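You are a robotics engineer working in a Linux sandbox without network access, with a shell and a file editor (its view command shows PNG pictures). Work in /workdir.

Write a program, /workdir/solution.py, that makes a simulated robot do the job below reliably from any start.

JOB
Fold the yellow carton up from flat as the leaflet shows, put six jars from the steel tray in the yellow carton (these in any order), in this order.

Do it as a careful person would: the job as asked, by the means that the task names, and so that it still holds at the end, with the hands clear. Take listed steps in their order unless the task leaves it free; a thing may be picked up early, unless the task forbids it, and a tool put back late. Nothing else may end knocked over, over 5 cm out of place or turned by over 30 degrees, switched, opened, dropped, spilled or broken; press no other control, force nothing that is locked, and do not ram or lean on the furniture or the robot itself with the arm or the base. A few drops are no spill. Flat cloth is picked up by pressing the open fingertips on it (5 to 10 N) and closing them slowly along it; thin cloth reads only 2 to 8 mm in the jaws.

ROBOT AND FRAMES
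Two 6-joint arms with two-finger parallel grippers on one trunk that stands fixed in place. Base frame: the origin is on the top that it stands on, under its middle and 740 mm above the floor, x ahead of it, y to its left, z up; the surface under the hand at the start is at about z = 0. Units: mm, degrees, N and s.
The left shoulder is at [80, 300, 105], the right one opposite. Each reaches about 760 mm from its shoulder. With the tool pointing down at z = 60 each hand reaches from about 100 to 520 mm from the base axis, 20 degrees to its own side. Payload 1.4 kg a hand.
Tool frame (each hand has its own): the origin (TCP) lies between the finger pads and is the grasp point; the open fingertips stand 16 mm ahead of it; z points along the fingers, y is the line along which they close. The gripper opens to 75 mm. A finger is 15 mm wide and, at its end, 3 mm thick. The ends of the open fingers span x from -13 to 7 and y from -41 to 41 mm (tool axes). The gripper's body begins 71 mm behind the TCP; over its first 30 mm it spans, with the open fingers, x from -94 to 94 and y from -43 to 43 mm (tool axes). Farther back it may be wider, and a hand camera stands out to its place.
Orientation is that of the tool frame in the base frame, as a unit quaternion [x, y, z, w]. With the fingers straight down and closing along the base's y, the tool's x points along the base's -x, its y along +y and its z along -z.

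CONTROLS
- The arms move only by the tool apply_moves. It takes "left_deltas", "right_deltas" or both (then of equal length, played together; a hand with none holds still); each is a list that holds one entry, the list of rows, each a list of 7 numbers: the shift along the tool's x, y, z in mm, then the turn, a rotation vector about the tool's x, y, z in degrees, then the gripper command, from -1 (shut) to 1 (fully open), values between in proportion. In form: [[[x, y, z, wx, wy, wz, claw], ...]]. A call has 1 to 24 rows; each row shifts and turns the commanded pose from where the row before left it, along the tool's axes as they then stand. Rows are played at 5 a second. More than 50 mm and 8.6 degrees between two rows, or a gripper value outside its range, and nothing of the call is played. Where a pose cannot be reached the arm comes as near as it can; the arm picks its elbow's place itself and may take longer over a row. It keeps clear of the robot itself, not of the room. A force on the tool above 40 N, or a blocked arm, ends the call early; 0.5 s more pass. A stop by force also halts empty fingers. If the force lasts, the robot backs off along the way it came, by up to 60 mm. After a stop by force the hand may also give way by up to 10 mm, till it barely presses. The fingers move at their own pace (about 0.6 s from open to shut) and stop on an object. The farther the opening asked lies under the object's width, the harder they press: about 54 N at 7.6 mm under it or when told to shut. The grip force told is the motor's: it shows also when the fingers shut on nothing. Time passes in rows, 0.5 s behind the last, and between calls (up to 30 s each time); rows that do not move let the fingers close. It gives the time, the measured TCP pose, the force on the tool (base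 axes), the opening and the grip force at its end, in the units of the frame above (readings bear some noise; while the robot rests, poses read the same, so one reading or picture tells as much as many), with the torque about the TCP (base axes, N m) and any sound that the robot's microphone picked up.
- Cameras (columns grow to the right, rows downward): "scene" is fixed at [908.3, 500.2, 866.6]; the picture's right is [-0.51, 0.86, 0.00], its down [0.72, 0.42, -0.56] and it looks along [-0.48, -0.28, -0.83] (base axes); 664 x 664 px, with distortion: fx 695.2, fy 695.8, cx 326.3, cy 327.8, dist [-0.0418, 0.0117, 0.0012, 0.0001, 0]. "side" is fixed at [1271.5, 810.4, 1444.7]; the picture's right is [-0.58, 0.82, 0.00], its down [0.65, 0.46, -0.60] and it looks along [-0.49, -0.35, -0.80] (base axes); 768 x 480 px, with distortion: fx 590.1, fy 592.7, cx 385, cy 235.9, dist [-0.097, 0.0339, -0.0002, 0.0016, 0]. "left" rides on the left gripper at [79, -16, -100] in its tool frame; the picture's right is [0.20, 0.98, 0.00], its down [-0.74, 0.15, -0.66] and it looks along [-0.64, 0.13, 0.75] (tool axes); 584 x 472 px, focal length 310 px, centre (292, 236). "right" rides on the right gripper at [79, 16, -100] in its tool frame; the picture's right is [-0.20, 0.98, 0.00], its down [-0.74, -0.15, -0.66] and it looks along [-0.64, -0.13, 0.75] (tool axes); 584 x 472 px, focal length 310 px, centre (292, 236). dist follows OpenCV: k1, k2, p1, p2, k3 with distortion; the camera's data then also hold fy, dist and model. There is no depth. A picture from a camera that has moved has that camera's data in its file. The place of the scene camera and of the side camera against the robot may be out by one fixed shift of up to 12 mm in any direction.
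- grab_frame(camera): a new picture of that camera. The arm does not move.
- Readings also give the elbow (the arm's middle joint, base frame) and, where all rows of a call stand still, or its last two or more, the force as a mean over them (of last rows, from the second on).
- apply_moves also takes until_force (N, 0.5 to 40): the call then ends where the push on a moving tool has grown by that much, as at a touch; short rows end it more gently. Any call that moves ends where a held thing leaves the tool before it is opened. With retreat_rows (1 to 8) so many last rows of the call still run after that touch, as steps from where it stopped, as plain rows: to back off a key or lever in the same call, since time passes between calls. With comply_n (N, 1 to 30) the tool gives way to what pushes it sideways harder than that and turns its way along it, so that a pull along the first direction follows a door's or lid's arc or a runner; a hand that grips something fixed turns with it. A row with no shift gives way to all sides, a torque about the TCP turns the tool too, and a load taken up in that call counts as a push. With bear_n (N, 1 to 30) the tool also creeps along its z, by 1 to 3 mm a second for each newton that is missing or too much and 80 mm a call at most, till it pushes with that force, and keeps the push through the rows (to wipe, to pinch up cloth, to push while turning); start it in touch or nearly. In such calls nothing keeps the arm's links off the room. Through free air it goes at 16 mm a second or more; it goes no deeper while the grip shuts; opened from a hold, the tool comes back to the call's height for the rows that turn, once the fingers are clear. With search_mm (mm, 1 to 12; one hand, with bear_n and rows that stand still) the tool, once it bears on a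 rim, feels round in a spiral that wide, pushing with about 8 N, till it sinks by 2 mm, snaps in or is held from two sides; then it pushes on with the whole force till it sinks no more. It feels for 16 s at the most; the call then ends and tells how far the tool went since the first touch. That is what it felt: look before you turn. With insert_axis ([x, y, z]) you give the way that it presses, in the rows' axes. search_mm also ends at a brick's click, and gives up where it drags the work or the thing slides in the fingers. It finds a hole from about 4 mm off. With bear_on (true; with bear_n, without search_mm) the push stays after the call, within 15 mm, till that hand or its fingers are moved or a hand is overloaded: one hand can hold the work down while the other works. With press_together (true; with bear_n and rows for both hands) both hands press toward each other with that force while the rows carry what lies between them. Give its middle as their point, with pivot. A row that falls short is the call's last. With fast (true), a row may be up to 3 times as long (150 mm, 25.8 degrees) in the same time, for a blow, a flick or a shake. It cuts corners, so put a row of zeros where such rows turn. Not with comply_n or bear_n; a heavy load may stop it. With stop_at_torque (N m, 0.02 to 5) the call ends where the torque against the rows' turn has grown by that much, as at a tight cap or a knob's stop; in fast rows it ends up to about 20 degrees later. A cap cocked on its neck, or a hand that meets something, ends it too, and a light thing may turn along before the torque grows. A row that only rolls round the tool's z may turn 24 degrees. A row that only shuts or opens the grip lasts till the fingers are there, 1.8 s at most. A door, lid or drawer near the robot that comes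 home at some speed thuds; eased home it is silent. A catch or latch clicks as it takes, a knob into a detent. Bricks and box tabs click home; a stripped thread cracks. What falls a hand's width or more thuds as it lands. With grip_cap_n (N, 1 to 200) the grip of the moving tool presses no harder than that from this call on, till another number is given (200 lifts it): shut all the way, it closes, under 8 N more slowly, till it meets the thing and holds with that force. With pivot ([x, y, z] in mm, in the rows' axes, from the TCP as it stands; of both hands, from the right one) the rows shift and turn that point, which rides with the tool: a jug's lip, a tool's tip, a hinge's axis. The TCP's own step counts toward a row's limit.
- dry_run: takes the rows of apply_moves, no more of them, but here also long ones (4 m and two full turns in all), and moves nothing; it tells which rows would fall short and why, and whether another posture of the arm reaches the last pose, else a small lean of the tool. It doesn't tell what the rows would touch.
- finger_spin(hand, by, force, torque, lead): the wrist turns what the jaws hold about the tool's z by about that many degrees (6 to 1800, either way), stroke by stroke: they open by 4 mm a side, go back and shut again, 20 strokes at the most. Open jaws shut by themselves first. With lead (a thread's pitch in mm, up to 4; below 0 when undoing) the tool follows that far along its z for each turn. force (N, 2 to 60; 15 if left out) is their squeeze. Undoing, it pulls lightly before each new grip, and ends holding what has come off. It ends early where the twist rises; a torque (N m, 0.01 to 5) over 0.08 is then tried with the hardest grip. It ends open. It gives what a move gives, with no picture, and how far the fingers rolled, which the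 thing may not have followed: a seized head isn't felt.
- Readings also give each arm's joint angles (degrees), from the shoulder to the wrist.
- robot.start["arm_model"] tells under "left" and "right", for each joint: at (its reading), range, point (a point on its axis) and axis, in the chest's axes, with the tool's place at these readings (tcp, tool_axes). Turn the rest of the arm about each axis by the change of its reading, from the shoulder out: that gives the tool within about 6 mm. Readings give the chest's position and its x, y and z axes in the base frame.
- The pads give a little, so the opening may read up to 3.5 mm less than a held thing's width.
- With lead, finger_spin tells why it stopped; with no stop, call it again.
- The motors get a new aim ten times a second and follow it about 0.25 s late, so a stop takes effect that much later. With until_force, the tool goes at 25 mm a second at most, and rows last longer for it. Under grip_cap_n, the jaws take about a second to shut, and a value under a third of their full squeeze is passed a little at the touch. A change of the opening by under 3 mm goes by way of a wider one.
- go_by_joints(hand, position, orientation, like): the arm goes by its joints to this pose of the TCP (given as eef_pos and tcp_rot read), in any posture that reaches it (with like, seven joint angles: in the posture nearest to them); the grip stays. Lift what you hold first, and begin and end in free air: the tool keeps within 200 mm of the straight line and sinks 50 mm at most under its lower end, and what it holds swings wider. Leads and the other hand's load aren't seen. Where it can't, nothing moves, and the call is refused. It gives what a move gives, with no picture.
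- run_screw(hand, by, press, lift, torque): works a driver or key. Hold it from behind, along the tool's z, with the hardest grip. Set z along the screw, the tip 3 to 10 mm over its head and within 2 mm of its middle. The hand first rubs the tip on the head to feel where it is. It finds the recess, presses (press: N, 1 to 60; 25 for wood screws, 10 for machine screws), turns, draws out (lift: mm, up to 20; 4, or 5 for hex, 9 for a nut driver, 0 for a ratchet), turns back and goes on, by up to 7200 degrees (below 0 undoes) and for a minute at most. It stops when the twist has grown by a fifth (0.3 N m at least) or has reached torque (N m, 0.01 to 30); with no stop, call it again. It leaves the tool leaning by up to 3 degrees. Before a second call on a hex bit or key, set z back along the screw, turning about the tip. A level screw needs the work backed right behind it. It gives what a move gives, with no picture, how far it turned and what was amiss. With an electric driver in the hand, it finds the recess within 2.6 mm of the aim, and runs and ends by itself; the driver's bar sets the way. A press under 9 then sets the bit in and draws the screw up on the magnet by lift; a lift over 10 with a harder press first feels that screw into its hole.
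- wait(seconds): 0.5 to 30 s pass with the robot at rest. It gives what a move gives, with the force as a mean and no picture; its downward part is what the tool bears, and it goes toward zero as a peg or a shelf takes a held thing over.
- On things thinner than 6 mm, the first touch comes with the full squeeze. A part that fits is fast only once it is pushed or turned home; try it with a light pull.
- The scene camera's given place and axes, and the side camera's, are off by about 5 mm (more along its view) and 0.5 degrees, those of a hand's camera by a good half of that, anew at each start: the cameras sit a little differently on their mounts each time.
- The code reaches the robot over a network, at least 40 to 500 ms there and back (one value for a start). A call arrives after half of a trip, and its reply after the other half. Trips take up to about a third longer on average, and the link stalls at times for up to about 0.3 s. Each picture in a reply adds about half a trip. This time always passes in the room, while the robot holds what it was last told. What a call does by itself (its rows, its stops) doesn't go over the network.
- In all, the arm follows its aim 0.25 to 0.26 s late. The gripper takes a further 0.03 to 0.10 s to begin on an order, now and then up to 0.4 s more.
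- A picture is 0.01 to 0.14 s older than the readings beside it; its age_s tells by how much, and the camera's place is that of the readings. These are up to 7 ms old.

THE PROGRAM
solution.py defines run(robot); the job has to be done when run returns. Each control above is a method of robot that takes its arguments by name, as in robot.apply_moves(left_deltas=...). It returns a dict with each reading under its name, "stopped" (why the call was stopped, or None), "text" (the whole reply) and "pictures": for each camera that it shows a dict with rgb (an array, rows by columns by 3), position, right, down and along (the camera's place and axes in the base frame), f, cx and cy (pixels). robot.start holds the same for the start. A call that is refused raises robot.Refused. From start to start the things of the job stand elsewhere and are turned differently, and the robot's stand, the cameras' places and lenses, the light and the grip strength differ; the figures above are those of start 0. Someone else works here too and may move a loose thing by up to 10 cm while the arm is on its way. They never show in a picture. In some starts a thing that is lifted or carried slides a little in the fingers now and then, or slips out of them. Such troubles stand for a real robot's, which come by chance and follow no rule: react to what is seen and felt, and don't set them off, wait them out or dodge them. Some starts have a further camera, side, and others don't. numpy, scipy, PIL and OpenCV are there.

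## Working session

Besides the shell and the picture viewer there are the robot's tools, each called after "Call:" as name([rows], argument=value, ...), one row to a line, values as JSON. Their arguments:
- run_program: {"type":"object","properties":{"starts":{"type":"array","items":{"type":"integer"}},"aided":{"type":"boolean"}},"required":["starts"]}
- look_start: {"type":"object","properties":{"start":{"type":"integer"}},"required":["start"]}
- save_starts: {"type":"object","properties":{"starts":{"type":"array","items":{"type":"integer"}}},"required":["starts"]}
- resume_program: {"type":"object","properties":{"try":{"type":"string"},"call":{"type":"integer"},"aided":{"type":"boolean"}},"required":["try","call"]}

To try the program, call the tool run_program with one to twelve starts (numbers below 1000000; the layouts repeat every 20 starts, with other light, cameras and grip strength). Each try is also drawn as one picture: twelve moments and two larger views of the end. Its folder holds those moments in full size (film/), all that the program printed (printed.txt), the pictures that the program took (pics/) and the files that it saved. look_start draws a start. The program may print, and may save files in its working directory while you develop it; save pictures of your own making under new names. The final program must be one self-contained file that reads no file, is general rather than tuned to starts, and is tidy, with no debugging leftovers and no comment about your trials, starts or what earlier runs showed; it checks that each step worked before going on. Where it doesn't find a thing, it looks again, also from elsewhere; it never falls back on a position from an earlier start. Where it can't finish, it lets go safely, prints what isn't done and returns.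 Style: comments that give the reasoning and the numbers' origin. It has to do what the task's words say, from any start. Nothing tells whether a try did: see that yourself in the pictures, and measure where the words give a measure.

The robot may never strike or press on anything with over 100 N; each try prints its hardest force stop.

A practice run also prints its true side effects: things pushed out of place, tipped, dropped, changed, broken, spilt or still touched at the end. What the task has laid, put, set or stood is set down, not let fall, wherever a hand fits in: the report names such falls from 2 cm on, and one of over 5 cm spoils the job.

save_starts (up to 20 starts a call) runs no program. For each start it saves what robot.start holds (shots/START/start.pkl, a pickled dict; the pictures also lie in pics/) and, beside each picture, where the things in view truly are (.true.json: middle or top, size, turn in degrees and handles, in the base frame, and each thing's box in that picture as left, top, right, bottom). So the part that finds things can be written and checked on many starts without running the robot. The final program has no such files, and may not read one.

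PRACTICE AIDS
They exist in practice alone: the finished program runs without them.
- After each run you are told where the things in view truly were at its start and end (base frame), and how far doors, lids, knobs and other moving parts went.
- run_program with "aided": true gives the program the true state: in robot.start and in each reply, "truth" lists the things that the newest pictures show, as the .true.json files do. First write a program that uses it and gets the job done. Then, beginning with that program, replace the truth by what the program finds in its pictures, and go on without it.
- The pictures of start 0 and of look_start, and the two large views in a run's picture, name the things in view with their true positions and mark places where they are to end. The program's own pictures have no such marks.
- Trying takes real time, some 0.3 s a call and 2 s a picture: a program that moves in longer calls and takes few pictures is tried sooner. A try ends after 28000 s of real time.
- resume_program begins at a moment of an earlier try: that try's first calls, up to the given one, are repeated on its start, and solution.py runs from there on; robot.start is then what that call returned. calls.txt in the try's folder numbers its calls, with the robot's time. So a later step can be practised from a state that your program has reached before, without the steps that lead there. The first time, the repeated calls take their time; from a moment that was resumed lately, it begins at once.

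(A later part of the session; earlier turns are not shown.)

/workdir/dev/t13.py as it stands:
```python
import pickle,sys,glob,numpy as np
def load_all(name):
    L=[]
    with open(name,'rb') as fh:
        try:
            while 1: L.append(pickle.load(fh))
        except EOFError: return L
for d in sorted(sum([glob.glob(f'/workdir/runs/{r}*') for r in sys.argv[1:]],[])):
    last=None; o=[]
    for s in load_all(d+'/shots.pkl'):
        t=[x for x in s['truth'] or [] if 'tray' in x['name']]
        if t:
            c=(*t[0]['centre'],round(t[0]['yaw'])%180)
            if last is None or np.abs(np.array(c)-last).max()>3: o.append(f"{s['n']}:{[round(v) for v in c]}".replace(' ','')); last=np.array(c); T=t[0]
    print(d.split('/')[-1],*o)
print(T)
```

Call:
run_program(starts=[40,57,62,46,67,31,25,30,32,39], aided=true)

```text
start 40: the program ran to its end; ended at 534 s after 244 calls; force stops 0; side effects: none; picture: runs/033_start40/film.png
truly, at the start (base frame, mm): yellow carton middle [294.0, 211.0, 2.0], turned -158.0 degrees; jar middle [773.0, 209.0, 54.0], turned -154.0 degrees; jar middle [687.0, 199.0, 54.0], turned -170.0 degrees; jar middle [763.0, 296.0, 54.0], turned -162.0 degrees; jar middle [677.0, 286.0, 54.0], turned -179.0 degrees; jar middle [697.0, 112.0, 54.0], turned -165.0 degrees; jar middle [783.0, 122.0, 54.0], turned 173.0 degrees; yellow carton left outer wall middle [440.0, 270.0, 2.0], turned to 0.0 degrees (shut 90.0, open 0.0); yellow carton left wall top middle [467.0, 281.0, 2.0], turned to 0.0 degrees (shut 90.0, open 0.0); yellow carton left front ear middle [407.0, 382.0, 2.0], turned to 0.0 degrees (shut 90.0, open 0.0); yellow carton left inner wall middle [495.0, 292.0, 2.0], turned to 0.0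 degrees (shut 90.0, open 0.0); yellow carton front wall middle [249.0, 320.0, 2.0], turned to 0.0 degrees (shut 90.0, open 0.0); yellow carton left back ear middle [495.0, 166.0, 2.0], turned to 0.0 degrees (shut 90.0, open 0.0); leaflet middle [344.0, -99.0, 133.0], turned -178.0 degrees; yellow carton back wall middle [338.0, 101.0, 2.0], turned to 0.0 degrees (shut 90.0, open 0.0); yellow carton right outer wall middle [148.0, 151.0, 2.0], turned to 0.0 degrees (shut 90.0, open 0.0)
truly, at the end (base frame, mm): yellow carton middle [320.0, 209.0, 2.0], turned 83.0 degrees; jar middle [281.0, 293.0, 53.0], turned 177.0 degrees; jar middle [271.0, 217.0, 53.0], turned 176.0 degrees; jar middle [258.0, 144.0, 53.0], turned 173.0 degrees; jar middle [374.0, 278.0, 53.0], turned 155.0 degrees; jar middle [342.0, 131.0, 53.0], turned -145.0 degrees; jar middle [350.0, 207.0, 53.0], turned 160.0 degrees; yellow carton right back ear middle [285.0, 342.0, 30.0], turned to 89.7 degrees (shut 90.0, open 0.0); leaflet middle [344.0, -99.0, 133.0], turned -178.0 degrees; yellow carton back wall middle [227.0, 221.0, 28.0], turned to 86.0 degrees (shut 90.0, open 0.0); yellow carton right wall top middle [336.0, 336.0, 55.0], turned to 80.8 degrees (shut 90.0, open 0.0); yellow carton right outer wall middle [336.0, 339.0, 28.0], turned to 89.5 degrees (shut 90.0, open 0.0); yellow carton right inner wall middle [336.0, 332.0, 30.0], turned to 98.4 degrees (shut 90.0, open 0.0); yellow carton right front ear middle [387.0, 329.0, 30.0], turned to 89.7 degrees (shut 90.0, open 0.0); yellow carton left back ear middle [252.0, 89.0, 30.0], turned to 89.7 degrees (shut 90.0, open 0.0); yellow carton left wall top middle [303.0, 82.0, 55.0], turned to 81.3 degrees (shut 90.0, open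 0.0)
truly, parts that move: yellow carton left outer wall turns from 90 (shut) to 0 (open) degrees: 0 at the start, 0 to 94.3 on the way, 89.5 at the end; yellow carton left wall top turns from 90 (shut) to 0 (open) degrees: 0 at the start, 0 to 98 on the way, 81.3 at the end; yellow carton left front ear turns from 90 (shut) to 0 (open) degrees: 0 at the start, -1.8 to 153.2 on the way, 89.7 at the end; yellow carton left inner wall turns from 90 (shut) to 0 (open) degrees: 0 at the start, 0 to 112.9 on the way, 97.8 at the end; yellow carton front wall turns from 90 (shut) to 0 (open) degrees: 0 at the start, 0 to 135.8 on the way, 86.1 at the end; yellow carton left back ear turns from 90 (shut) to 0 (open) degrees: 0 at the start, -2.1 to 153.9 on the way, 89.7 at the end; yellow carton back wall turns from 90 (shut) to 0 (open) degrees: 0 at the start, -0.1 to 136.1 on the way, 86 at the end; yellow carton right outer wall turns from 90 (shut) to 0 (open) degrees: 0 at the start, 0 to 91.4 on the way, 89.5 at the end

start 57: the program ran to its end; ended at 543 s after 233 calls; force stops 0; side effects: none; picture: runs/033_start57/film.png
truly, at the start (base frame, mm): yellow carton middle [314.0, 231.0, 2.0], turned 169.0 degrees; jar middle [679.0, 297.0, 54.0], turned -13.0 degrees; jar middle [683.0, 121.0, 54.0], turned 12.0 degrees; jar middle [767.0, 210.0, 54.0], turned 4.0 degrees; jar middle [681.0, 209.0, 54.0], turned 20.0 degrees; jar middle [765.0, 298.0, 54.0], turned 9.0 degrees; jar middle [769.0, 122.0, 54.0], turned -5.0 degrees; yellow carton front wall middle [336.0, 347.0, 2.0], turned to 0.0 degrees (shut 90.0, open 0.0); yellow carton left front ear middle [502.0, 314.0, 2.0], turned to 0.0 degrees (shut 90.0, open 0.0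); yellow carton left outer wall middle [469.0, 201.0, 2.0], turned to 0.0 degrees (shut 90.0, open 0.0); yellow carton left wall top middle [498.0, 196.0, 2.0], turned to 0.0 degrees (shut 90.0, open 0.0); yellow carton left inner wall middle [527.0, 190.0, 2.0], turned to 0.0 degrees (shut 90.0, open 0.0); leaflet middle [437.0, -106.0, 133.0], turned -164.0 degrees; yellow carton back wall middle [292.0, 115.0, 2.0], turned to 0.0 degrees (shut 90.0, open 0.0); yellow carton left back ear middle [458.0, 84.0, 2.0], turned to 0.0 degrees (shut 90.0, open 0.0); yellow carton right outer wall middle [159.0, 260.0, 2.0], turned to 0.0 degrees (shut 90.0, open 0.0)
truly, at the end (base frame, mm): yellow carton middle [325.0, 218.0, 2.0], turned 88.0 degrees; jar middle [276.0, 299.0, 53.0], turned -7.0 degrees; jar middle [275.0, 223.0, 53.0], turned 17.0 degrees; jar middle [272.0, 148.0, 53.0], turned 2.0 degrees; jar middle [359.0, 296.0, 53.0], turned -21.0 degrees; jar middle [358.0, 142.0, 53.0], turned 40.0 degrees; jar middle [357.0, 224.0, 53.0], turned 22.0 degrees; leaflet middle [436.0, -109.0, 133.0], turned -164.0 degrees; yellow carton right back ear middle [277.0, 347.0, 30.0], turned to 89.7 degrees (shut 90.0, open 0.0); yellow carton right wall top middle [329.0, 345.0, 55.0], turned to 80.7 degrees (shut 90.0, open 0.0); yellow carton back wall middle [232.0, 220.0, 28.0], turned to 86.0 degrees (shut 90.0, open 0.0); yellow carton right outer wall middle [329.0, 349.0, 28.0], turned to 89.5 degrees (shut 90.0, open 0.0); yellow carton right inner wall middle [328.0, 342.0, 30.0], turned to 98.4 degrees (shut 90.0, open 0.0); yellow carton right front ear middle [380.0, 344.0, 30.0], turned to 89.7 degrees (shut 90.0, open 0.0); yellow carton left back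 ear middle [270.0, 91.0, 30.0], turned to 89.7 degrees (shut 90.0, open 0.0); yellow carton front wall middle [418.0, 215.0, 28.0], turned to 86.1 degrees (shut 90.0, open 0.0)
truly, parts that move: yellow carton front wall turns from 90 (shut) to 0 (open) degrees: 0 at the start, 0 to 138.2 on the way, 86.1 at the end; yellow carton left front ear turns from 90 (shut) to 0 (open) degrees: 0 at the start, -5.1 to 150.3 on the way, 89.7 at the end; yellow carton left outer wall turns from 90 (shut) to 0 (open) degrees: 0 at the start, 0 to 94.5 on the way, 89.5 at the end; yellow carton left wall top turns from 90 (shut) to 0 (open) degrees: 0 at the start, 0 to 97 on the way, 80.5 at the end; yellow carton left inner wall turns from 90 (shut) to 0 (open) degrees: 0 at the start, 0 to 107.2 on the way, 98.6 at the end; yellow carton back wall turns from 90 (shut) to 0 (open) degrees: 0 at the start, -0.1 to 137.7 on the way, 86 at the end; yellow carton left back ear turns from 90 (shut) to 0 (open) degrees: 0 at the start, -0.8 to 150.5 on the way, 89.7 at the end; yellow carton right outer wall turns from 90 (shut) to 0 (open) degrees: 0 at the start, -0.1 to 91.1 on the way, 89.5 at the end

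start 62: the program ran to its end; ended at 767 s after 352 calls; force stops 0; side effects: none; picture: runs/033_start62/film.png
truly, at the start (base frame, mm): yellow carton middle [304.0, 216.0, 2.0], turned -174.0 degrees; jar middle [624.0, 223.0, 54.0], turned 174.0 degrees; yellow carton inside top [305.0, 213.0, 3.0], turned -174.0 degrees; jar middle [710.0, 135.0, 54.0], turned -161.0 degrees; jar middle [710.0, 223.0, 54.0], turned -169.0 degrees; jar middle [624.0, 135.0, 54.0], turned -177.0 degrees; jar middle [710.0, 47.0, 54.0], turned 166.0 degrees; jar middle [624.0, 47.0, 54.0], turned -172.0 degrees; yellow carton left front ear middle [461.0, 349.0, 2.0], turned to 0.0 degrees (shut 90.0, open 0.0); yellow carton left outer wall middle [461.0, 232.0, 2.0], turned to 0.0 degrees (shut 90.0, open 0.0); yellow carton left wall top middle [491.0, 235.0, 2.0], turned to 0.0 degrees (shut 90.0, open 0.0); yellow carton front wall middle [292.0, 334.0, 2.0], turned to 0.0 degrees (shut 90.0, open 0.0); yellow carton left inner wall middle [520.0, 238.0, 2.0], turned to 0.0 degrees (shut 90.0, open 0.0); leaflet middle [311.0, -99.0, 133.0], turned 173.0 degrees; yellow carton left back ear middle [484.0, 117.0, 2.0], turned to 0.0 degrees (shut 90.0, open 0.0); yellow carton back wall middle [316.0, 99.0, 2.0], turned to 0.0 degrees (shut 90.0, open 0.0)
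truly, at the end (base frame, mm): yellow carton middle [333.0, 222.0, 2.0], turned 83.0 degrees; jar middle [287.0, 303.0, 53.0], turned -179.0 degrees; yellow carton inside top [329.0, 222.0, 3.0], turned 83.0 degrees; jar middle [282.0, 228.0, 53.0], turned 169.0 degrees; jar middle [269.0, 151.0, 53.0], turned 176.0 degrees; jar middle [374.0, 291.0, 53.0], turned 159.0 degrees; jar middle [355.0, 144.0, 53.0], turned -142.0 degrees; jar middle [705.0, 42.0, 54.0], turned 160.0 degrees; steel tray middle [672.0, 134.0, 7.0], turned 174.0 degrees; yellow carton front wall middle [426.0, 210.0, 28.0], turned to 86.0 degrees (shut 90.0, open 0.0); yellow carton left front ear middle [369.0, 89.0, 30.0], turned to 89.7 degrees (shut 90.0, open 0.0); leaflet middle [311.0, -99.0, 133.0], turned 173.0 degrees; yellow carton left wall top middle [317.0, 95.0, 55.0], turned to 79.8 degrees (shut 90.0, open 0.0); yellow carton left inner wall middle [318.0, 99.0, 30.0], turned to 99.3 degrees (shut 90.0, open 0.0); yellow carton left outer wall middle [317.0, 92.0, 28.0], turned to 89.5 degrees (shut 90.0, open 0.0); yellow carton left back ear middle [266.0, 102.0, 30.0], turned to 89.7 degrees (shut 90.0, open 0.0)
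truly, parts that move: yellow carton left front ear turns from 90 (shut) to 0 (open) degrees: 0 at the start, -5.5 to 154.7 on the way, 89.7 at the end; yellow carton left outer wall turns from 90 (shut) to 0 (open) degrees: 0 at the start, 0 to 94.6 on the way, 89.5 at the end; yellow carton left wall top turns from 90 (shut) to 0 (open) degrees: 0 at the start, 0 to 97.6 on the way, 79.8 at the end; yellow carton front wall turns from 90 (shut) to 0 (open) degrees: 0 at the start, 0 to 138.5 on the way, 86 at the end; yellow carton left inner wall turns from 90 (shut) to 0 (open) degrees: 0 at the start, 0 to 108 on the way, 99.3 at the end; yellow carton left back ear turns from 90 (shut) to 0 (open) degrees: 0 at the start, -3.2 to 153 on the way, 89.7 at the end; yellow carton back wall turns from 90 (shut) to 0 (open) degrees: 0 at the start, -0.1 to 136.9 on the way, 86 at the end; yellow carton right outer wall turns from 90 (shut) to 0 (open) degrees: 0 at the start, 0 to 92.1 on the way, 89.5 at the end

start 46: the program ran to its end; ended at 539 s after 249 calls; force stops 1, the hardest at 40 N; side effects: none; picture: runs/033_start46/film.png
truly, at the start (base frame, mm): yellow carton middle [347.0, 211.0, 2.0], turned -159.0 degrees; jar middle [810.0, 113.0, 54.0], turned -14.0 degrees; yellow carton inside top [348.0, 207.0, 3.0], turned -159.0 degrees; jar middle [835.0, 287.0, 54.0], turned 0.0 degrees; jar middle [750.0, 299.0, 54.0], turned -22.0 degrees; jar middle [822.0, 200.0, 54.0], turned -5.0 degrees; jar middle [737.0, 212.0, 54.0], turned 11.0 degrees; jar middle [724.0, 125.0, 54.0], turned 3.0 degrees; yellow carton front wall middle [304.0, 321.0, 2.0], turned to 0.0 degrees (shut 90.0, open 0.0); yellow carton left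 outer wall middle [493.0, 268.0, 2.0], turned to 0.0 degrees (shut 90.0, open 0.0); yellow carton left front ear middle [462.0, 381.0, 2.0], turned to 0.0 degrees (shut 90.0, open 0.0); yellow carton left wall top middle [521.0, 279.0, 2.0], turned to 0.0 degrees (shut 90.0, open 0.0); yellow carton left inner wall middle [549.0, 289.0, 2.0], turned to 0.0 degrees (shut 90.0, open 0.0); yellow carton back wall middle [389.0, 101.0, 2.0], turned to 0.0 degrees (shut 90.0, open 0.0); leaflet middle [499.0, -109.0, 133.0], turned 173.0 degrees; yellow carton left back ear middle [546.0, 163.0, 2.0], turned to 0.0 degrees (shut 90.0, open 0.0)
truly, at the end (base frame, mm): yellow carton middle [355.0, 213.0, 2.0], turned 90.0 degrees; jar middle [300.0, 291.0, 53.0], turned 19.0 degrees; yellow carton inside top [351.0, 213.0, 3.0], turned 90.0 degrees; jar middle [302.0, 215.0, 53.0], turned -41.0 degrees; jar middle [303.0, 138.0, 53.0], turned -11.0 degrees; jar middle [391.0, 296.0, 53.0], turned -30.0 degrees; jar middle [389.0, 133.0, 53.0], turned 10.0 degrees; jar middle [387.0, 213.0, 53.0], turned -21.0 degrees; leaflet middle [499.0, -109.0, 133.0], turned 173.0 degrees; yellow carton right back ear middle [303.0, 341.0, 30.0], turned to 89.7 degrees (shut 90.0, open 0.0); yellow carton right wall top middle [354.0, 341.0, 55.0], turned to 79.9 degrees (shut 90.0, open 0.0); yellow carton back wall middle [261.0, 213.0, 28.0], turned to 86.0 degrees (shut 90.0, open 0.0); yellow carton right outer wall middle [354.0, 344.0, 28.0], turned to 89.5 degrees (shut 90.0, open 0.0); yellow carton right inner wall middle [354.0, 337.0, 30.0], turned to 99.2 degrees (shut 90.0, open 0.0); yellow carton right front ear middle [406.0, 341.0, 30.0], turned to 89.7 degrees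 (shut 90.0, open 0.0); yellow carton left back ear middle [303.0, 85.0, 30.0], turned to 89.7 degrees (shut 90.0, open 0.0)
truly, parts that move: yellow carton front wall turns from 90 (shut) to 0 (open) degrees: 0 at the start, 0 to 135.1 on the way, 86 at the end; yellow carton left outer wall turns from 90 (shut) to 0 (open) degrees: 0 at the start, 0 to 93.6 on the way, 89.5 at the end; yellow carton left front ear turns from 90 (shut) to 0 (open) degrees: 0 at the start, -1 to 147.4 on the way, 89.7 at the end; yellow carton left wall top turns from 90 (shut) to 0 (open) degrees: 0 at the start, 0 to 96.1 on the way, 80.9 at the end; yellow carton left inner wall turns from 90 (shut) to 0 (open) degrees: 0 at the start, 0 to 107.9 on the way, 98.2 at the end; yellow carton back wall turns from 90 (shut) to 0 (open) degrees: 0 at the start, -0.1 to 136.5 on the way, 86 at the end; yellow carton left back ear turns from 90 (shut) to 0 (open) degrees: 0 at the start, -1 to 148.8 on the way, 89.7 at the end; yellow carton right outer wall turns from 90 (shut) to 0 (open) degrees: 0 at the start, 0 to 92 on the way, 89.5 at the end

start 67: the program ran to its end; ended at 602 s after 248 calls; force stops 0; side effects: none; picture: runs/033_start67/film.png
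truly, at the start (base frame, mm): yellow carton middle [376.0, 190.0, 2.0], turned -176.0 degrees; jar middle [696.0, 234.0, 54.0], turned -19.0 degrees; yellow carton inside top [376.0, 186.0, 3.0], turned -176.0 degrees; jar middle [774.0, 138.0, 54.0], turned -2.0 degrees; jar middle [766.0, 50.0, 54.0], turned -11.0 degrees; jar middle [782.0, 226.0, 54.0], turned 3.0 degrees; jar middle [680.0, 58.0, 54.0], turned 6.0 degrees; jar middle [688.0, 146.0, 54.0], turned 14.0 degrees; yellow carton front wall middle [368.0, 308.0, 2.0], turned to 0.0 degrees (shut 90.0, open 0.0); yellow carton left front ear middle [537.0, 318.0, 2.0], turned to 0.0 degrees (shut 90.0, open 0.0); yellow carton left outer wall middle [533.0, 201.0, 2.0], turned to 0.0 degrees (shut 90.0, open 0.0); leaflet middle [333.0, -115.0, 133.0], turned 176.0 degrees; yellow carton left wall top middle [563.0, 203.0, 2.0], turned to 0.0 degrees (shut 90.0, open 0.0); yellow carton right front ear middle [199.0, 295.0, 2.0], turned to 0.0 degrees (shut 90.0, open 0.0); yellow carton right outer wall middle [219.0, 179.0, 2.0], turned to 0.0 degrees (shut 90.0, open 0.0); yellow carton left inner wall middle [592.0, 205.0, 2.0], turned to 0.0 degrees (shut 90.0, open 0.0)
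truly, at the end (base frame, mm): yellow carton middle [260.0, 225.0, 2.0], turned 81.0 degrees; jar middle [269.0, 223.0, 53.0], turned 14.0 degrees; yellow carton inside top [256.0, 226.0, 3.0], turned 81.0 degrees; jar middle [225.0, 309.0, 53.0], turned -24.0 degrees; jar middle [194.0, 161.0, 53.0], turned -46.0 degrees; jar middle [301.0, 300.0, 53.0], turned 17.0 degrees; jar middle [279.0, 144.0, 53.0], turned -31.0 degrees; jar middle [196.0, 231.0, 53.0], turned -50.0 degrees; yellow carton back wall middle [168.0, 240.0, 28.0], turned to 86.0 degrees (shut 90.0, open 0.0); leaflet middle [333.0, -115.0, 133.0], turned 176.0 degrees; yellow carton right wall top middle [280.0, 351.0, 55.0], turned to 81.3 degrees (shut 90.0, open 0.0); yellow carton right back ear middle [229.0, 359.0, 30.0], turned to 89.7 degrees (shut 90.0, open 0.0); yellow carton right inner wall middle [280.0, 348.0, 29.0], turned to 97.9 degrees (shut 90.0, open 0.0); yellow carton right outer wall middle [281.0, 355.0, 28.0], turned to 89.5 degrees (shut 90.0, open 0.0); yellow carton left wall top middle [240.0, 99.0, 55.0], turned to 80.1 degrees (shut 90.0, open 0.0); yellow carton right front ear middle [331.0, 343.0, 30.0], turned to 89.7 degrees (shut 90.0, open 0.0)
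truly, parts that move: yellow carton front wall turns from 90 (shut) to 0 (open) degrees: 0 at the start, 0 to 142.1 on the way, 86.1 at the end; yellow carton left front ear turns from 90 (shut) to 0 (open) degrees: 0 at the start, -12.3 to 150.9 on the way, 89.7 at the end; yellow carton left outer wall turns from 90 (shut) to 0 (open) degrees: 0 at the start, 0 to 92.7 on the way, 89.5 at the end; yellow carton left wall top turns from 90 (shut) to 0 (open) degrees: 0 at the start, -0.2 to 95.8 on the way, 80.1 at the end; yellow carton right front ear turns from 90 (shut) to 0 (open) degrees: 0 at the start, -12.3 to 154.1 on the way, 89.7 at the end; yellow carton right outer wall turns from 90 (shut) to 0 (open) degrees: 0 at the start, 0 to 92.3 on the way, 89.5 at the end; yellow carton left inner wall turns from 90 (shut) to 0 (open) degrees: 0 at the start, 0 to 108 on the way, 99 at the end; yellow carton back wall turns from 90 (shut) to 0 (open) degrees: 0 at the start, -0.1 to 136.3 on the way, 86 at the end

start 31: the program ran to its end; ended at 623 s after 261 calls; force stops 2, the hardest at 40 N; side effects: none; picture: runs/033_start31/film.png
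truly, at the start (base frame, mm): yellow carton middle [290.0, 155.0, 2.0], turned -172.0 degrees; jar middle [609.0, 82.0, 54.0], turned -99.0 degrees; yellow carton inside top [290.0, 151.0, 3.0], turned -172.0 degrees; jar middle [697.0, 77.0, 54.0], turned -90.0 degrees; jar middle [789.0, 158.0, 54.0], turned -107.0 degrees; jar middle [784.0, 72.0, 54.0], turned -85.0 degrees; jar middle [613.0, 168.0, 54.0], turned -82.0 degrees; jar middle [701.0, 163.0, 54.0], turned -74.0 degrees; yellow carton left front ear middle [440.0, 295.0, 2.0], turned to 0.0 degrees (shut 90.0, open 0.0); yellow carton left outer wall middle [445.0, 178.0, 2.0], turned to 0.0 degrees (shut 90.0, open 0.0); yellow carton front wall middle [273.0, 272.0, 2.0], turned to 0.0 degrees (shut 90.0, open 0.0); yellow carton left wall top middle [475.0, 182.0, 2.0], turned to 0.0 degrees (shut 90.0, open 0.0); yellow carton left inner wall middle [504.0, 186.0, 2.0], turned to 0.0 degrees (shut 90.0, open 0.0); leaflet middle [360.0, -102.0, 133.0], turned 180.0 degrees; yellow carton left back ear middle [474.0, 64.0, 2.0], turned to 0.0 degrees (shut 90.0, open 0.0); yellow carton back wall middle [307.0, 38.0, 2.0], turned to 0.0 degrees (shut 90.0, open 0.0)
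truly, at the end (base frame, mm): yellow carton middle [321.0, 206.0, 2.0], turned 68.0 degrees; jar middle [283.0, 223.0, 53.0], turned -120.0 degrees; yellow carton inside top [318.0, 208.0, 3.0], turned 68.0 degrees; jar middle [253.0, 147.0, 53.0], turned -131.0 degrees; jar middle [299.0, 297.0, 53.0], turned -104.0 degrees; jar middle [353.0, 192.0, 53.0], turned -97.0 degrees; jar middle [324.0, 121.0, 53.0], turned -65.0 degrees; jar middle [382.0, 263.0, 53.0], turned -165.0 degrees; yellow carton front wall middle [408.0, 171.0, 28.0], turned to 86.0 degrees (shut 90.0, open 0.0); steel tray middle [701.0, 133.0, 7.0], turned -86.0 degrees; leaflet middle [360.0, -102.0, 133.0], turned 180.0 degrees; yellow carton right front ear middle [417.0, 305.0, 30.0], turned to 89.7 degrees (shut 90.0, open 0.0); yellow carton left front ear middle [321.0, 68.0, 30.0], turned to 89.7 degrees (shut 90.0, open 0.0); yellow carton right wall top middle [369.0, 324.0, 55.0], turned to 80.3 degrees (shut 90.0, open 0.0); yellow carton right inner wall middle [368.0, 321.0, 30.0], turned to 98.8 degrees (shut 90.0, open 0.0); yellow carton right outer wall middle [371.0, 327.0, 28.0], turned to 89.5 degrees (shut 90.0, open 0.0)
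truly, parts that move: yellow carton left front ear turns from 90 (shut) to 0 (open) degrees: 0 at the start, -8.7 to 151.5 on the way, 89.7 at the end; yellow carton left outer wall turns from 90 (shut) to 0 (open) degrees: 0 at the start, -0.2 to 92.1 on the way, 89.5 at the end; yellow carton front wall turns from 90 (shut) to 0 (open) degrees: 0 at the start, 0 to 140.4 on the way, 86 at the end; yellow carton left wall top turns from 90 (shut) to 0 (open) degrees: 0 at the start, 0 to 97.5 on the way, 80.1 at the end; yellow carton left inner wall turns from 90 (shut) to 0 (open) degrees: 0 at the start, 0 to 113.2 on the way, 99 at the end; yellow carton left back ear turns from 90 (shut) to 0 (open) degrees: 0 at the start, -0.8 to 148.6 on the way, 89.7 at the end; yellow carton back wall turns from 90 (shut) to 0 (open) degrees: 0 at the start, -0.1 to 140.2 on the way, 86.6 at the end; yellow carton right outer wall turns from 90 (shut) to 0 (open) degrees: 0 at the start, 0 to 91.2 on the way, 89.5 at the end

start 25: the program ran to its end; ended at 540 s after 246 calls; force stops 0; side effects: none; picture: runs/033_start25/film.png
truly, at the start (base frame, mm): yellow carton middle [280.0, 232.0, 2.0], turned -164.0 degrees; jar middle [724.0, 299.0, 54.0], turned -1.0 degrees; jar middle [625.0, 226.0, 54.0], turned 10.0 degrees; jar middle [709.0, 212.0, 54.0], turned -6.0 degrees; jar middle [695.0, 125.0, 54.0], turned -15.0 degrees; jar middle [610.0, 139.0, 54.0], turned 2.0 degrees; jar middle [639.0, 313.0, 54.0], turned -23.0 degrees; yellow carton left outer wall middle [432.0, 275.0, 2.0], turned to 0.0 degrees (shut 90.0, open 0.0); yellow carton left wall top middle [461.0, 283.0, 2.0], turned to 0.0 degrees (shut 90.0, open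 0.0); yellow carton left inner wall middle [489.0, 291.0, 2.0], turned to 0.0 degrees (shut 90.0, open 0.0); yellow carton left front ear middle [411.0, 390.0, 2.0], turned to 0.0 degrees (shut 90.0, open 0.0); yellow carton left back ear middle [475.0, 165.0, 2.0], turned to 0.0 degrees (shut 90.0, open 0.0); yellow carton front wall middle [248.0, 345.0, 2.0], turned to 0.0 degrees (shut 90.0, open 0.0); yellow carton back wall middle [313.0, 118.0, 2.0], turned to 0.0 degrees (shut 90.0, open 0.0); leaflet middle [343.0, -88.0, 133.0], turned 178.0 degrees; steel tray middle [667.0, 219.0, 7.0], turned -9.0 degrees
truly, at the end (base frame, mm): yellow carton middle [361.0, 213.0, 2.0], turned 89.0 degrees; jar middle [313.0, 294.0, 53.0], turned -20.0 degrees; jar middle [307.0, 217.0, 53.0], turned 6.0 degrees; jar middle [306.0, 142.0, 53.0], turned -8.0 degrees; jar middle [400.0, 296.0, 53.0], turned -33.0 degrees; jar middle [396.0, 136.0, 53.0], turned 31.0 degrees; jar middle [393.0, 216.0, 53.0], turned -18.0 degrees; steel tray middle [663.0, 213.0, 7.0], turned -12.0 degrees; yellow carton front wall middle [455.0, 212.0, 28.0], turned to 86.1 degrees (shut 90.0, open 0.0); yellow carton left front ear middle [411.0, 85.0, 30.0], turned to 89.7 degrees (shut 90.0, open 0.0); leaflet middle [343.0, -88.0, 133.0], turned 178.0 degrees; yellow carton left wall top middle [359.0, 85.0, 55.0], turned to 81.0 degrees (shut 90.0, open 0.0); yellow carton left inner wall middle [359.0, 89.0, 29.0], turned to 98.1 degrees (shut 90.0, open 0.0); yellow carton left outer wall middle [359.0, 82.0, 28.0], turned to 89.5 degrees (shut 90.0, open 0.0); yellow carton left back ear middle [308.0, 86.0, 30.0], turned to 89.7 degrees (shut 90.0, open 0.0); yellow carton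 right front ear middle [415.0, 340.0, 30.0], turned to 89.7 degrees (shut 90.0, open 0.0)
truly, parts that move: yellow carton left outer wall turns from 90 (shut) to 0 (open) degrees: 0 at the start, 0 to 92.6 on the way, 89.5 at the end; yellow carton left wall top turns from 90 (shut) to 0 (open) degrees: 0 at the start, 0 to 96.7 on the way, 81 at the end; yellow carton left inner wall turns from 90 (shut) to 0 (open) degrees: 0 at the start, 0 to 112 on the way, 98.1 at the end; yellow carton left front ear turns from 90 (shut) to 0 (open) degrees: 0 at the start, -6.7 to 155.2 on the way, 89.7 at the end; yellow carton left back ear turns from 90 (shut) to 0 (open) degrees: 0 at the start, -0.9 to 151.3 on the way, 89.7 at the end; yellow carton front wall turns from 90 (shut) to 0 (open) degrees: 0 at the start, 0 to 139.4 on the way, 86.1 at the end; yellow carton back wall turns from 90 (shut) to 0 (open) degrees: 0 at the start, -0.1 to 137 on the way, 86.1 at the end; yellow carton right outer wall turns from 90 (shut) to 0 (open) degrees: 0 at the start, -0.1 to 90.8 on the way, 89.5 at the end

start 30: the program ran to its end; ended at 570 s after 242 calls; force stops 1, the hardest at 40 N; side effects: none; picture: runs/033_start30/film.png
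truly, at the start (base frame, mm): yellow carton middle [358.0, 188.0, 2.0], turned -177.0 degrees; jar middle [760.0, 158.0, 54.0], turned -175.0 degrees; yellow carton inside top [358.0, 184.0, 3.0], turned -177.0 degrees; jar middle [697.0, 263.0, 54.0], turned 160.0 degrees; jar middle [676.0, 178.0, 54.0], turned 169.0 degrees; jar middle [781.0, 243.0, 54.0], turned 177.0 degrees; jar middle [656.0, 92.0, 54.0], turned 174.0 degrees; jar middle [739.0, 72.0, 54.0], turned 152.0 degrees; yellow carton front wall middle [352.0, 306.0, 2.0], turned to 0.0 degrees (shut 90.0, open 0.0); yellow carton left front ear middle [521.0, 313.0, 2.0], turned to 0.0 degrees (shut 90.0, open 0.0); yellow carton left outer wall middle [515.0, 196.0, 2.0], turned to 0.0 degrees (shut 90.0, open 0.0); yellow carton left wall top middle [545.0, 197.0, 2.0], turned to 0.0 degrees (shut 90.0, open 0.0); leaflet middle [329.0, -86.0, 133.0], turned -178.0 degrees; yellow carton left inner wall middle [574.0, 199.0, 2.0], turned to 0.0 degrees (shut 90.0, open 0.0); yellow carton right front ear middle [183.0, 296.0, 2.0], turned to 0.0 degrees (shut 90.0, open 0.0); yellow carton back wall middle [364.0, 70.0, 2.0], turned to 0.0 degrees (shut 90.0, open 0.0)
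truly, at the end (base frame, mm): yellow carton middle [368.0, 218.0, 2.0], turned 90.0 degrees; jar middle [315.0, 298.0, 53.0], turned 178.0 degrees; yellow carton inside top [364.0, 218.0, 3.0], turned 90.0 degrees; jar middle [319.0, 219.0, 53.0], turned 176.0 degrees; jar middle [322.0, 143.0, 53.0], turned 130.0 degrees; jar middle [407.0, 298.0, 53.0], turned 159.0 degrees; jar middle [403.0, 141.0, 53.0], turned -180.0 degrees; jar middle [406.0, 219.0, 53.0], turned 157.0 degrees; leaflet middle [329.0, -86.0, 133.0], turned -178.0 degrees; yellow carton right back ear middle [316.0, 345.0, 30.0], turned to 89.7 degrees (shut 90.0, open 0.0); yellow carton back wall middle [274.0, 218.0, 28.0], turned to 86.0 degrees (shut 90.0, open 0.0); yellow carton right wall top middle [368.0, 345.0, 55.0], turned to 80.4 degrees (shut 90.0, open 0.0); yellow carton right outer wall middle [368.0, 349.0, 28.0], turned to 89.5 degrees (shut 90.0, open 0.0); yellow carton right inner wall middle [368.0, 341.0, 30.0], turned to 98.7 degrees (shut 90.0, open 0.0); yellow carton right front ear middle [420.0, 345.0, 30.0], turned to 89.7 degrees (shut 90.0, open 0.0); yellow carton left back ear middle [316.0, 90.0, 30.0], turned to 89.7 degrees (shut 90.0, open 0.0)
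truly, parts that move: yellow carton front wall turns from 90 (shut) to 0 (open) degrees: 0 at the start, 0 to 136.6 on the way, 86 at the end; yellow carton left front ear turns from 90 (shut) to 0 (open) degrees: 0 at the start, -2.7 to 146.8 on the way, 89.7 at the end; yellow carton left outer wall turns from 90 (shut) to 0 (open) degrees: 0 at the start, -0.1 to 94.8 on the way, 89.5 at the end; yellow carton left wall top turns from 90 (shut) to 0 (open) degrees: 0 at the start, 0 to 97.4 on the way, 79.9 at the end; yellow carton left inner wall turns from 90 (shut) to 0 (open) degrees: 0 at the start, 0 to 112.1 on the way, 99.2 at the end; yellow carton right front ear turns from 90 (shut) to 0 (open) degrees: 0 at the start, -2.7 to 158.1 on the way, 89.7 at the end; yellow carton back wall turns from 90 (shut) to 0 (open) degrees: 0 at the start, -0.1 to 136.1 on the way, 86 at the end; yellow carton right outer wall turns from 90 (shut) to 0 (open) degrees: 0 at the start, 0 to 93.3 on the way, 89.5 at the end

start 32: the program ran to its end; ended at 514 s after 237 calls; force stops 0; side effects: none; picture: runs/033_start32/film.png
truly, at the start (base frame, mm): yellow carton middle [310.0, 212.0, 2.0], turned 174.0 degrees; jar middle [713.0, 252.0, 54.0], turned -170.0 degrees; yellow carton inside top [309.0, 208.0, 3.0], turned 174.0 degrees; jar middle [625.0, 77.0, 54.0], turned -173.0 degrees; jar middle [627.0, 253.0, 54.0], turned 173.0 degrees; jar middle [626.0, 165.0, 54.0], turned -178.0 degrees; jar middle [712.0, 164.0, 54.0], turned -162.0 degrees; jar middle [711.0, 76.0, 54.0], turned 165.0 degrees; yellow carton front wall middle [321.0, 330.0, 2.0], turned to 0.0 degrees (shut 90.0, open 0.0); yellow carton left front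 ear middle [489.0, 312.0, 2.0], turned to 0.0 degrees (shut 90.0, open 0.0); yellow carton left outer wall middle [466.0, 197.0, 2.0], turned to 0.0 degrees (shut 90.0, open 0.0); yellow carton left wall top middle [496.0, 194.0, 2.0], turned to 0.0 degrees (shut 90.0, open 0.0); yellow carton left inner wall middle [525.0, 191.0, 2.0], turned to 0.0 degrees (shut 90.0, open 0.0); leaflet middle [315.0, -97.0, 133.0], turned -174.0 degrees; yellow carton back wall middle [298.0, 95.0, 2.0], turned to 0.0 degrees (shut 90.0, open 0.0); yellow carton left back ear middle [466.0, 80.0, 2.0], turned to 0.0 degrees (shut 90.0, open 0.0)
truly, at the end (base frame, mm): yellow carton middle [316.0, 231.0, 2.0], turned 90.0 degrees; jar middle [264.0, 306.0, 53.0], turned 173.0 degrees; jar middle [264.0, 232.0, 53.0], turned 173.0 degrees; jar middle [270.0, 156.0, 53.0], turned 172.0 degrees; jar middle [352.0, 318.0, 53.0], turned 155.0 degrees; jar middle [355.0, 158.0, 53.0], turned -145.0 degrees; jar middle [348.0, 235.0, 53.0], turned 158.0 degrees; yellow carton right back ear middle [264.0, 358.0, 30.0], turned to 89.7 degrees (shut 90.0, open 0.0); leaflet middle [315.0, -97.0, 133.0], turned -174.0 degrees; yellow carton right wall top middle [315.0, 358.0, 55.0], turned to 80.5 degrees (shut 90.0, open 0.0); yellow carton back wall middle [222.0, 230.0, 28.0], turned to 86.1 degrees (shut 90.0, open 0.0); yellow carton right outer wall middle [315.0, 362.0, 28.0], turned to 89.5 degrees (shut 90.0, open 0.0); yellow carton right inner wall middle [315.0, 355.0, 30.0], turned to 98.6 degrees (shut 90.0, open 0.0); yellow carton right front ear middle [367.0, 358.0, 30.0], turned to 89.7 degrees (shut 90.0, open 0.0); yellow carton left back ear middle [264.0, 103.0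, 30.0], turned to 89.7 degrees (shut 90.0, open 0.0); yellow carton front wall middle [409.0, 231.0, 28.0], turned to 86.1 degrees (shut 90.0, open 0.0)
truly, parts that move: yellow carton front wall turns from 90 (shut) to 0 (open) degrees: 0 at the start, 0 to 138.4 on the way, 86.1 at the end; yellow carton left front ear turns from 90 (shut) to 0 (open) degrees: 0 at the start, -5.4 to 155.3 on the way, 89.7 at the end; yellow carton left outer wall turns from 90 (shut) to 0 (open) degrees: 0 at the start, 0 to 93.3 on the way, 89.5 at the end; yellow carton left wall top turns from 90 (shut) to 0 (open) degrees: 0 at the start, 0 to 96.6 on the way, 80.9 at the end; yellow carton left inner wall turns from 90 (shut) to 0 (open) degrees: 0 at the start, 0 to 108.2 on the way, 98.2 at the end; yellow carton back wall turns from 90 (shut) to 0 (open) degrees: 0 at the start, -0.1 to 142 on the way, 86.1 at the end; yellow carton left back ear turns from 90 (shut) to 0 (open) degrees: 0 at the start, -0.7 to 147.8 on the way, 89.7 at the end; yellow carton right outer wall turns from 90 (shut) to 0 (open) degrees: 0 at the start, -0.1 to 93 on the way, 89.5 at the end

start 39: the program ran to its end; ended at 618 s after 256 calls; force stops 0; side effects: none; picture: runs/033_start39/film.png
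truly, at the start (base frame, mm): yellow carton middle [309.0, 224.0, 2.0], turned 170.0 degrees; jar middle [770.0, 9.0, 54.0], turned -16.0 degrees; yellow carton inside top [308.0, 220.0, 3.0], turned 170.0 degrees; jar middle [785.0, 96.0, 54.0], turned -7.0 degrees; jar middle [801.0, 182.0, 54.0], turned -2.0 degrees; jar middle [685.0, 24.0, 54.0], turned 1.0 degrees; jar middle [716.0, 197.0, 54.0], turned -24.0 degrees; jar middle [701.0, 110.0, 54.0], turned 9.0 degrees; yellow carton front wall middle [329.0, 340.0, 2.0], turned to 0.0 degrees (shut 90.0, open 0.0); yellow carton left front ear middle [495.0, 310.0, 2.0], turned to 0.0 degrees (shut 90.0, open 0.0); yellow carton left outer wall middle [464.0, 197.0, 2.0], turned to 0.0 degrees (shut 90.0, open 0.0); yellow carton left wall top middle [493.0, 192.0, 2.0], turned to 0.0 degrees (shut 90.0, open 0.0); yellow carton left inner wall middle [522.0, 187.0, 2.0], turned to 0.0 degrees (shut 90.0, open 0.0); leaflet middle [382.0, -86.0, 133.0], turned -180.0 degrees; yellow carton back wall middle [288.0, 107.0, 2.0], turned to 0.0 degrees (shut 90.0, open 0.0); yellow carton left back ear middle [455.0, 80.0, 2.0], turned to 0.0 degrees (shut 90.0, open 0.0)
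truly, at the end (base frame, mm): yellow carton middle [365.0, 212.0, 2.0], turned 90.0 degrees; jar middle [318.0, 290.0, 53.0], turned -15.0 degrees; yellow carton inside top [361.0, 212.0, 3.0], turned 90.0 degrees; jar middle [316.0, 214.0, 53.0], turned 2.0 degrees; jar middle [317.0, 138.0, 53.0], turned -1.0 degrees; jar middle [401.0, 301.0, 53.0], turned -27.0 degrees; jar middle [400.0, 138.0, 53.0], turned 21.0 degrees; jar middle [412.0, 214.0, 53.0], turned -13.0 degrees; leaflet middle [382.0, -86.0, 133.0], turned -180.0 degrees; yellow carton right back ear middle [313.0, 340.0, 29.0], turned to 89.7 degrees (shut 90.0, open 0.0); yellow carton back wall middle [272.0, 212.0, 28.0], turned to 87.1 degrees (shut 90.0, open 0.0); yellow carton right wall top middle [364.0, 340.0, 55.0], turned to 79.9 degrees (shut 90.0, open 0.0); yellow carton right outer wall middle [364.0, 343.0, 28.0], turned to 89.5 degrees (shut 90.0, open 0.0); yellow carton right inner wall middle [364.0, 336.0, 30.0], turned to 99.2 degrees (shut 90.0, open 0.0); yellow carton right front ear middle [416.0, 340.0, 30.0], turned to 89.7 degrees (shut 90.0, open 0.0); yellow carton left back ear middle [314.0, 84.0, 29.0], turned to 89.7 degrees (shut 90.0, open 0.0)
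truly, parts that move: yellow carton front wall turns from 90 (shut) to 0 (open) degrees: 0 at the start, 0 to 140.4 on the way, 86.1 at the end; yellow carton left front ear turns from 90 (shut) to 0 (open) degrees: 0 at the start, -8.6 to 149.8 on the way, 89.7 at the end; yellow carton left outer wall turns from 90 (shut) to 0 (open) degrees: 0 at the start, 0 to 92.4 on the way, 89.5 at the end; yellow carton left wall top turns from 90 (shut) to 0 (open) degrees: 0 at the start, -0.2 to 94.8 on the way, 80 at the end; yellow carton left inner wall turns from 90 (shut) to 0 (open) degrees: 0 at the start, 0 to 108.9 on the way, 99.1 at the end; yellow carton back wall turns from 90 (shut) to 0 (open) degrees: 0 at the start, -0.1 to 141.1 on the way, 87.1 at the end; yellow carton left back ear turns from 90 (shut) to 0 (open) degrees: 0 at the start, -0.7 to 151 on the way, 89.7 at the end; yellow carton right outer wall turns from 90 (shut) to 0 (open) degrees: 0 at the start, 0 to 90.7 on the way, 89.5 at the end
```

```bash
cd /workdir && cat S; ./S 033 | cut -c1-260; grep -h handlid runs/033*/log.txt | awk '{print $2}' | tr '\n' ' ' | cut -c1-900; echo; python3 dev/t13.py 033 | cut -c1-200
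```

```text
#!/bin/bash
# one-line story of each start of the latest run
r=${1:-$(ls /workdir/runs | tail -1 | cut -c1-3)}
python3 - $r <<'P'
import sys,glob,re
ab={'push':'P','carry':'C','raise_wall':'w','fold_ear':'e','lift_end':'l','lock_end':'k','draw_tray':'T','return_tray':'R','move_jar':'j','right_jar':'U'}
for d in sorted(glob.glob(f'/workdir/runs/{sys.argv[1]}_*')):
    o=''; 
    for l in open(d+'/log.txt'):
        w=l.split()
        if l.startswith('>>'): o+=' '+ab.get(w[1],w[1])+(re.search(r'@(\d+)',l)[1])
        elif 'TROUBLE' in l: o+='!('+' '.join(w[2:])[:40]+')'
        elif 'click' in l: o+='*'*l.count('click')
        elif 'stopped' in l: o+='~' if 'left the tool' in l else '#'
        elif 'heard' in l: o+='{'+l.split('heard:')[1].strip()[:12]+'}'
        elif w and w[0] in('DONE','FAIL','real','FOLDED'): o+=' '+(l.strip()[-100:])
    print(d.split('/')[-1],o)
P
033_start25  w18 P18 P24 w38 C38 e55 e63 C63 e77 e85 l93 C93 l108 C108 k124 C124** k148 C148** FOLDED T172 j177 j185 j193 j201 j212 j221 R232 R238 DONE real 1123 cpu 78
033_start30  w18 P18 w32 C32 e51 e59 C59 e74 e82 l90 C90 l105 C105 k121 C121** k142 C142** FOLDED T165 j171 j179 j188 j197 j208 j217 R226# R234 DONE real 1162 cpu 79
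033_start31  w18 P18# P23 w38 C38 e53 e61 C61 e76 e84 l92 C92 l107 C107 k123 C123** k146 C146** FOLDED C177 T184 j191 j199 j207 j215 j225 j234 R245 R254 DONE real 1230 cpu 79
033_start32  w18 P18 w32 C32 e47 e55 C55 e70 e78 l86 C86 l101 C101 k117 C117** k138 C138** FOLDED T163 j169 j177 j186 j194 j203 j212 R221 R229 DONE real 1095 cpu 72
033_start39  w18 P18 w32 C32 e47 e55 C55 e70 e78 l86 C86 l101 C101 k116 C116** k138 C138** FOLDED T170 j177 j185 j193 j202 j211 j220 R229 R238 R246 DONE real 1247 cpu 77
033_start40  w18 P18 P24 w38 C38 e53 e61 C61 e76 e84 l92 C92 l107 C107 k122 C122** k144 C144** FOLDED C166 T173 j181 j189 j197 j205 j215 j224 R235 DONE real 1112 cpu 76
033_start46  w18 P18 w32 C32 e47 e55 C55 e69 e77 l85 C85 l100 C100 k116 C116** k138 C138** FOLDED T164 j171 j180 j188 j196 j205 j214 R223# R231 R239 DONE real 1118 cpu 74
033_start57  w18 P18 w31 C31 e46 e54 C54 e69 e77 l85 C85 l100 C100 k116 C116** k137 C137** FOLDED T160 j166 j175 j184 j193 j204 j213 R224 DONE real 1112 cpu 68
033_start62  w18 P18 w32 C32 e47 e55 C55 e70 e78 l86 C86 l101 C101 k117 C117** k140 C140** FOLDED C165 T172 j182 j190 j201 j212 j223!(a jar has been moved) j231 j242!(a jar has been moved) j250!(a jar has been moved) j258!(a jar has been moved) j266!(a jar has
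033_start67  w18 P18 w32 C32 e47 e55 C55 e70 e78 l86 C86 l101 C101 k117 C117** k138 C138** FOLDED T162 j169 j178 j186 j195 j206 j217 j228 R236 DONE real 1184 cpu 75
[5,3] [5,-1] [6,-2]    [8,3] [10,1] [9,6]    [6,1] [5,1] [8,2] [7,0]   [7,3] [54,5] [3,2] [12,6]  [16,2] [5,2] [7,2] [9,3]  [16,2]  [4,2] [4,-2] [6,-2] [6,2]  [19,-3] [9,3] [6,2] [9,-1]    [10,6] [11,2] [13,-1] [16,7] [20,2] [28,0] [7,2] [9,0] [11,-1] [12,3]    [18,-3]  [18,-2]  [17,-2]   [17,-3] [17,-3] [17,-2]   [12,2] [-2,2]   [19,-2] [24,-8] [-8,1] 

033_start25 1:[667,219,7,171] 177:[624,167,7,172] 238:[669,248,7,167] 246:[663,213,7,168]
033_start30 167:[718,168,7,166] 171:[640,216,7,168] 240:[729,187,7,171]
033_start31 186:[699,120,7,87] 191:[604,222,7,81] 252:[657,117,7,100] 261:[701,133,7,94]
033_start32 165:[669,165,7,179] 169:[608,249,7,2] 227:[667,144,7,6] 235:[673,165,7,4]
033_start39 172:[743,103,7,170] 177:[627,241,7,5] 236:[724,197,7,168] 244:[737,76,7,173] 253:[738,90,7,172]
033_start40 176:[730,204,7,7] 181:[603,174,7,1] 242:[740,193,7,10]
033_start46 166:[780,206,7,172] 171:[628,130,7,165] 237:[721,143,7,167] 246:[782,227,7,168]
033_start57 162:[724,210,7,1] 166:[611,180,7,4] 231:[720,226,7,177]
033_start62 175:[667,135,7,0] 179:[595,124,7,175] 352:[672,134,7,174]
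033_start67 164:[731,142,7,175] 169:[603,144,7,174] 243:[733,142,7,3]
{'name': 'steel tray', 'centre': [733.0, 142.0, 7.0], 'size': [190.0, 280.0, 14.0], 'yaw': 3.0, 'tilt': 0, 'foot_top_z': [0.0, 14.0]}
```

```bash
cd /workdir && grep -n "plan room\|>> move_jar" runs/033_start62/log.txt | head -24 | cut -c1-100; grep -B1 "passed its limit" runs/033_start{46,31,30}/log.txt | cut -c1-90
```

```text
208:>> move_jar [555,214] @182 cpu60
209:  plan room 10 tilt 20 slot [297,304,87] top 160 0.1s
219:>> move_jar [547,127] @190 cpu61
220:  plan room 10 tilt 25 slot [287,225,87] top 160 0.1s
232:>> move_jar [539,39] @201 cpu62
233:  plan room 10 tilt 30 slot [277,147,87] top 160 0.1s
245:>> move_jar [640,207] @212 cpu64
246:  plan room 10 tilt 40 slot [380,293,87] top 160 0.2s
258:>> move_jar [633,119] @223 cpu66
259:  plan room 10 tilt 40 slot [360,138,87] top 160 0.1s
269:>> move_jar [633,119] @231 cpu67
270:  plan room 10 tilt 40 slot [360,138,87] top 160 0.1s
282:>> move_jar [625,32] @242 cpu69
283:  plan room -4 0.2s
284:  plan room 10 tilt 45 slot [561,206,87] top 160 0.2s
294:>> move_jar [625,32] @250 cpu71
295:  plan room -4 0.1s
296:  plan room 10 tilt 45 slot [561,206,87] top 160 0.1s
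306:>> move_jar [625,32] @258 cpu74
307:  plan room -4 0.2s
308:  plan room 10 tilt 45 slot [561,206,87] top 160 0.2s
318:>> move_jar [625,32] @266 cpu76
319:  plan room -4 0.2s
320:  plan room 10 tilt 45 slot [561,206,87] top 160 0.2s
runs/033_start46/log.txt-225 484s shove [494,95,133] e[1,1,-1] f[-4,2,-1] g0.2 | [355,213,
runs/033_start46/log.txt:227 487s shove [497,96,22] e[-123,-34,-2] f[3,0,0] g0.2 | [355,21
--
runs/033_start31/log.txt-  20 see [278,154,8]  sh0.99 j6 moved[0,0,0] 0.2s err[0,0,0] 
runs/033_start31/log.txt:21 40s shove [266,3,21] e[12,-58,15] f[1,-1,2] g0.0 | [290,155,8]
--
runs/033_start31/log.txt-167 o90 t72 i108 L90 g9/32 A(r43 n-9) B(r43 n-0) Ax-2 z14 e[-2,40
runs/033_start31/log.txt:168 o90 t76 i103 L90 g13/0 A(r52 n-10) B(r53 n3) Ax-2 z4 e[2,-7] 
--
runs/033_start30/log.txt-228 538s shove [540,278,136] e[0,2,3] f[11,1,4] g0.3 | [368,218,-
runs/033_start30/log.txt:230 541s shove [538,279,21] e[-103,56,-8] f[2,0,0] g0.3 | [368,21
```

```bash
cd /workdir && for s in 46:227 30:230 31:21; do grep -B4 -A3 "^${s#*:} " runs/033_start${s%:*}/log.txt | grep -E "shove" | sed -E 's/\|.*stopped/ stopped/; s/\|.*//' | cut -c1-200; done; grep "^227 " runs/033_start46/calls.txt | cut -c1-1500; grep -n "def give" -A14 src/a_kin.py
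```

```text
  shove [519,87,4] [619,117,4]
225 484s shove [494,95,133] e[1,1,-1] f[-4,2,-1] g0.2 
227 487s shove [497,96,22] e[-123,-34,-2] f[3,0,0] g0.2  stopped in row 9 (left hand): the force on the tool passed its limit at 40 N (the readings are from after the 
228 489s shove [491,97,137] e[-1,2,1] f[-6,3,-2] g0.2 
  shove [566,270,4] [644,229,4]
228 538s shove [540,278,136] e[0,2,3] f[11,1,4] g0.3 
230 541s shove [538,279,21] e[-103,56,-8] f[2,0,0] g0.3  stopped in row 9 (left hand): the force on the tool passed its limit at 40 N (the readings are from after the 
231 543s shove [534,282,135] e[0,1,0] f[-6,-1,-3] g0.3 
  shove [263,6,0] [258,46,0]
19 37s shove [264,1,131] e[0,3,2] f[2,-1,4] g0.0 
21 40s shove [266,3,21] e[12,-58,15] f[1,-1,2] g0.0  stopped in row 9 (left hand): the force on the tool passed its limit at 40 N (the readings are from after the 
22 42s shove [264,-2,131] e[-2,0,-3] f[0,1,-1] g0.0 
227 487.0 s apply_moves
127:def give(q, force, at):
128-    """How far the soft joints must be led on for the arm to press with that force there."""
129-    _, _, points, axes = chain(q)
130-    return np.degrees((np.cross((at - points) / 1000, force) * axes).sum(1) / STIFFNESS)
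131-
132-
```

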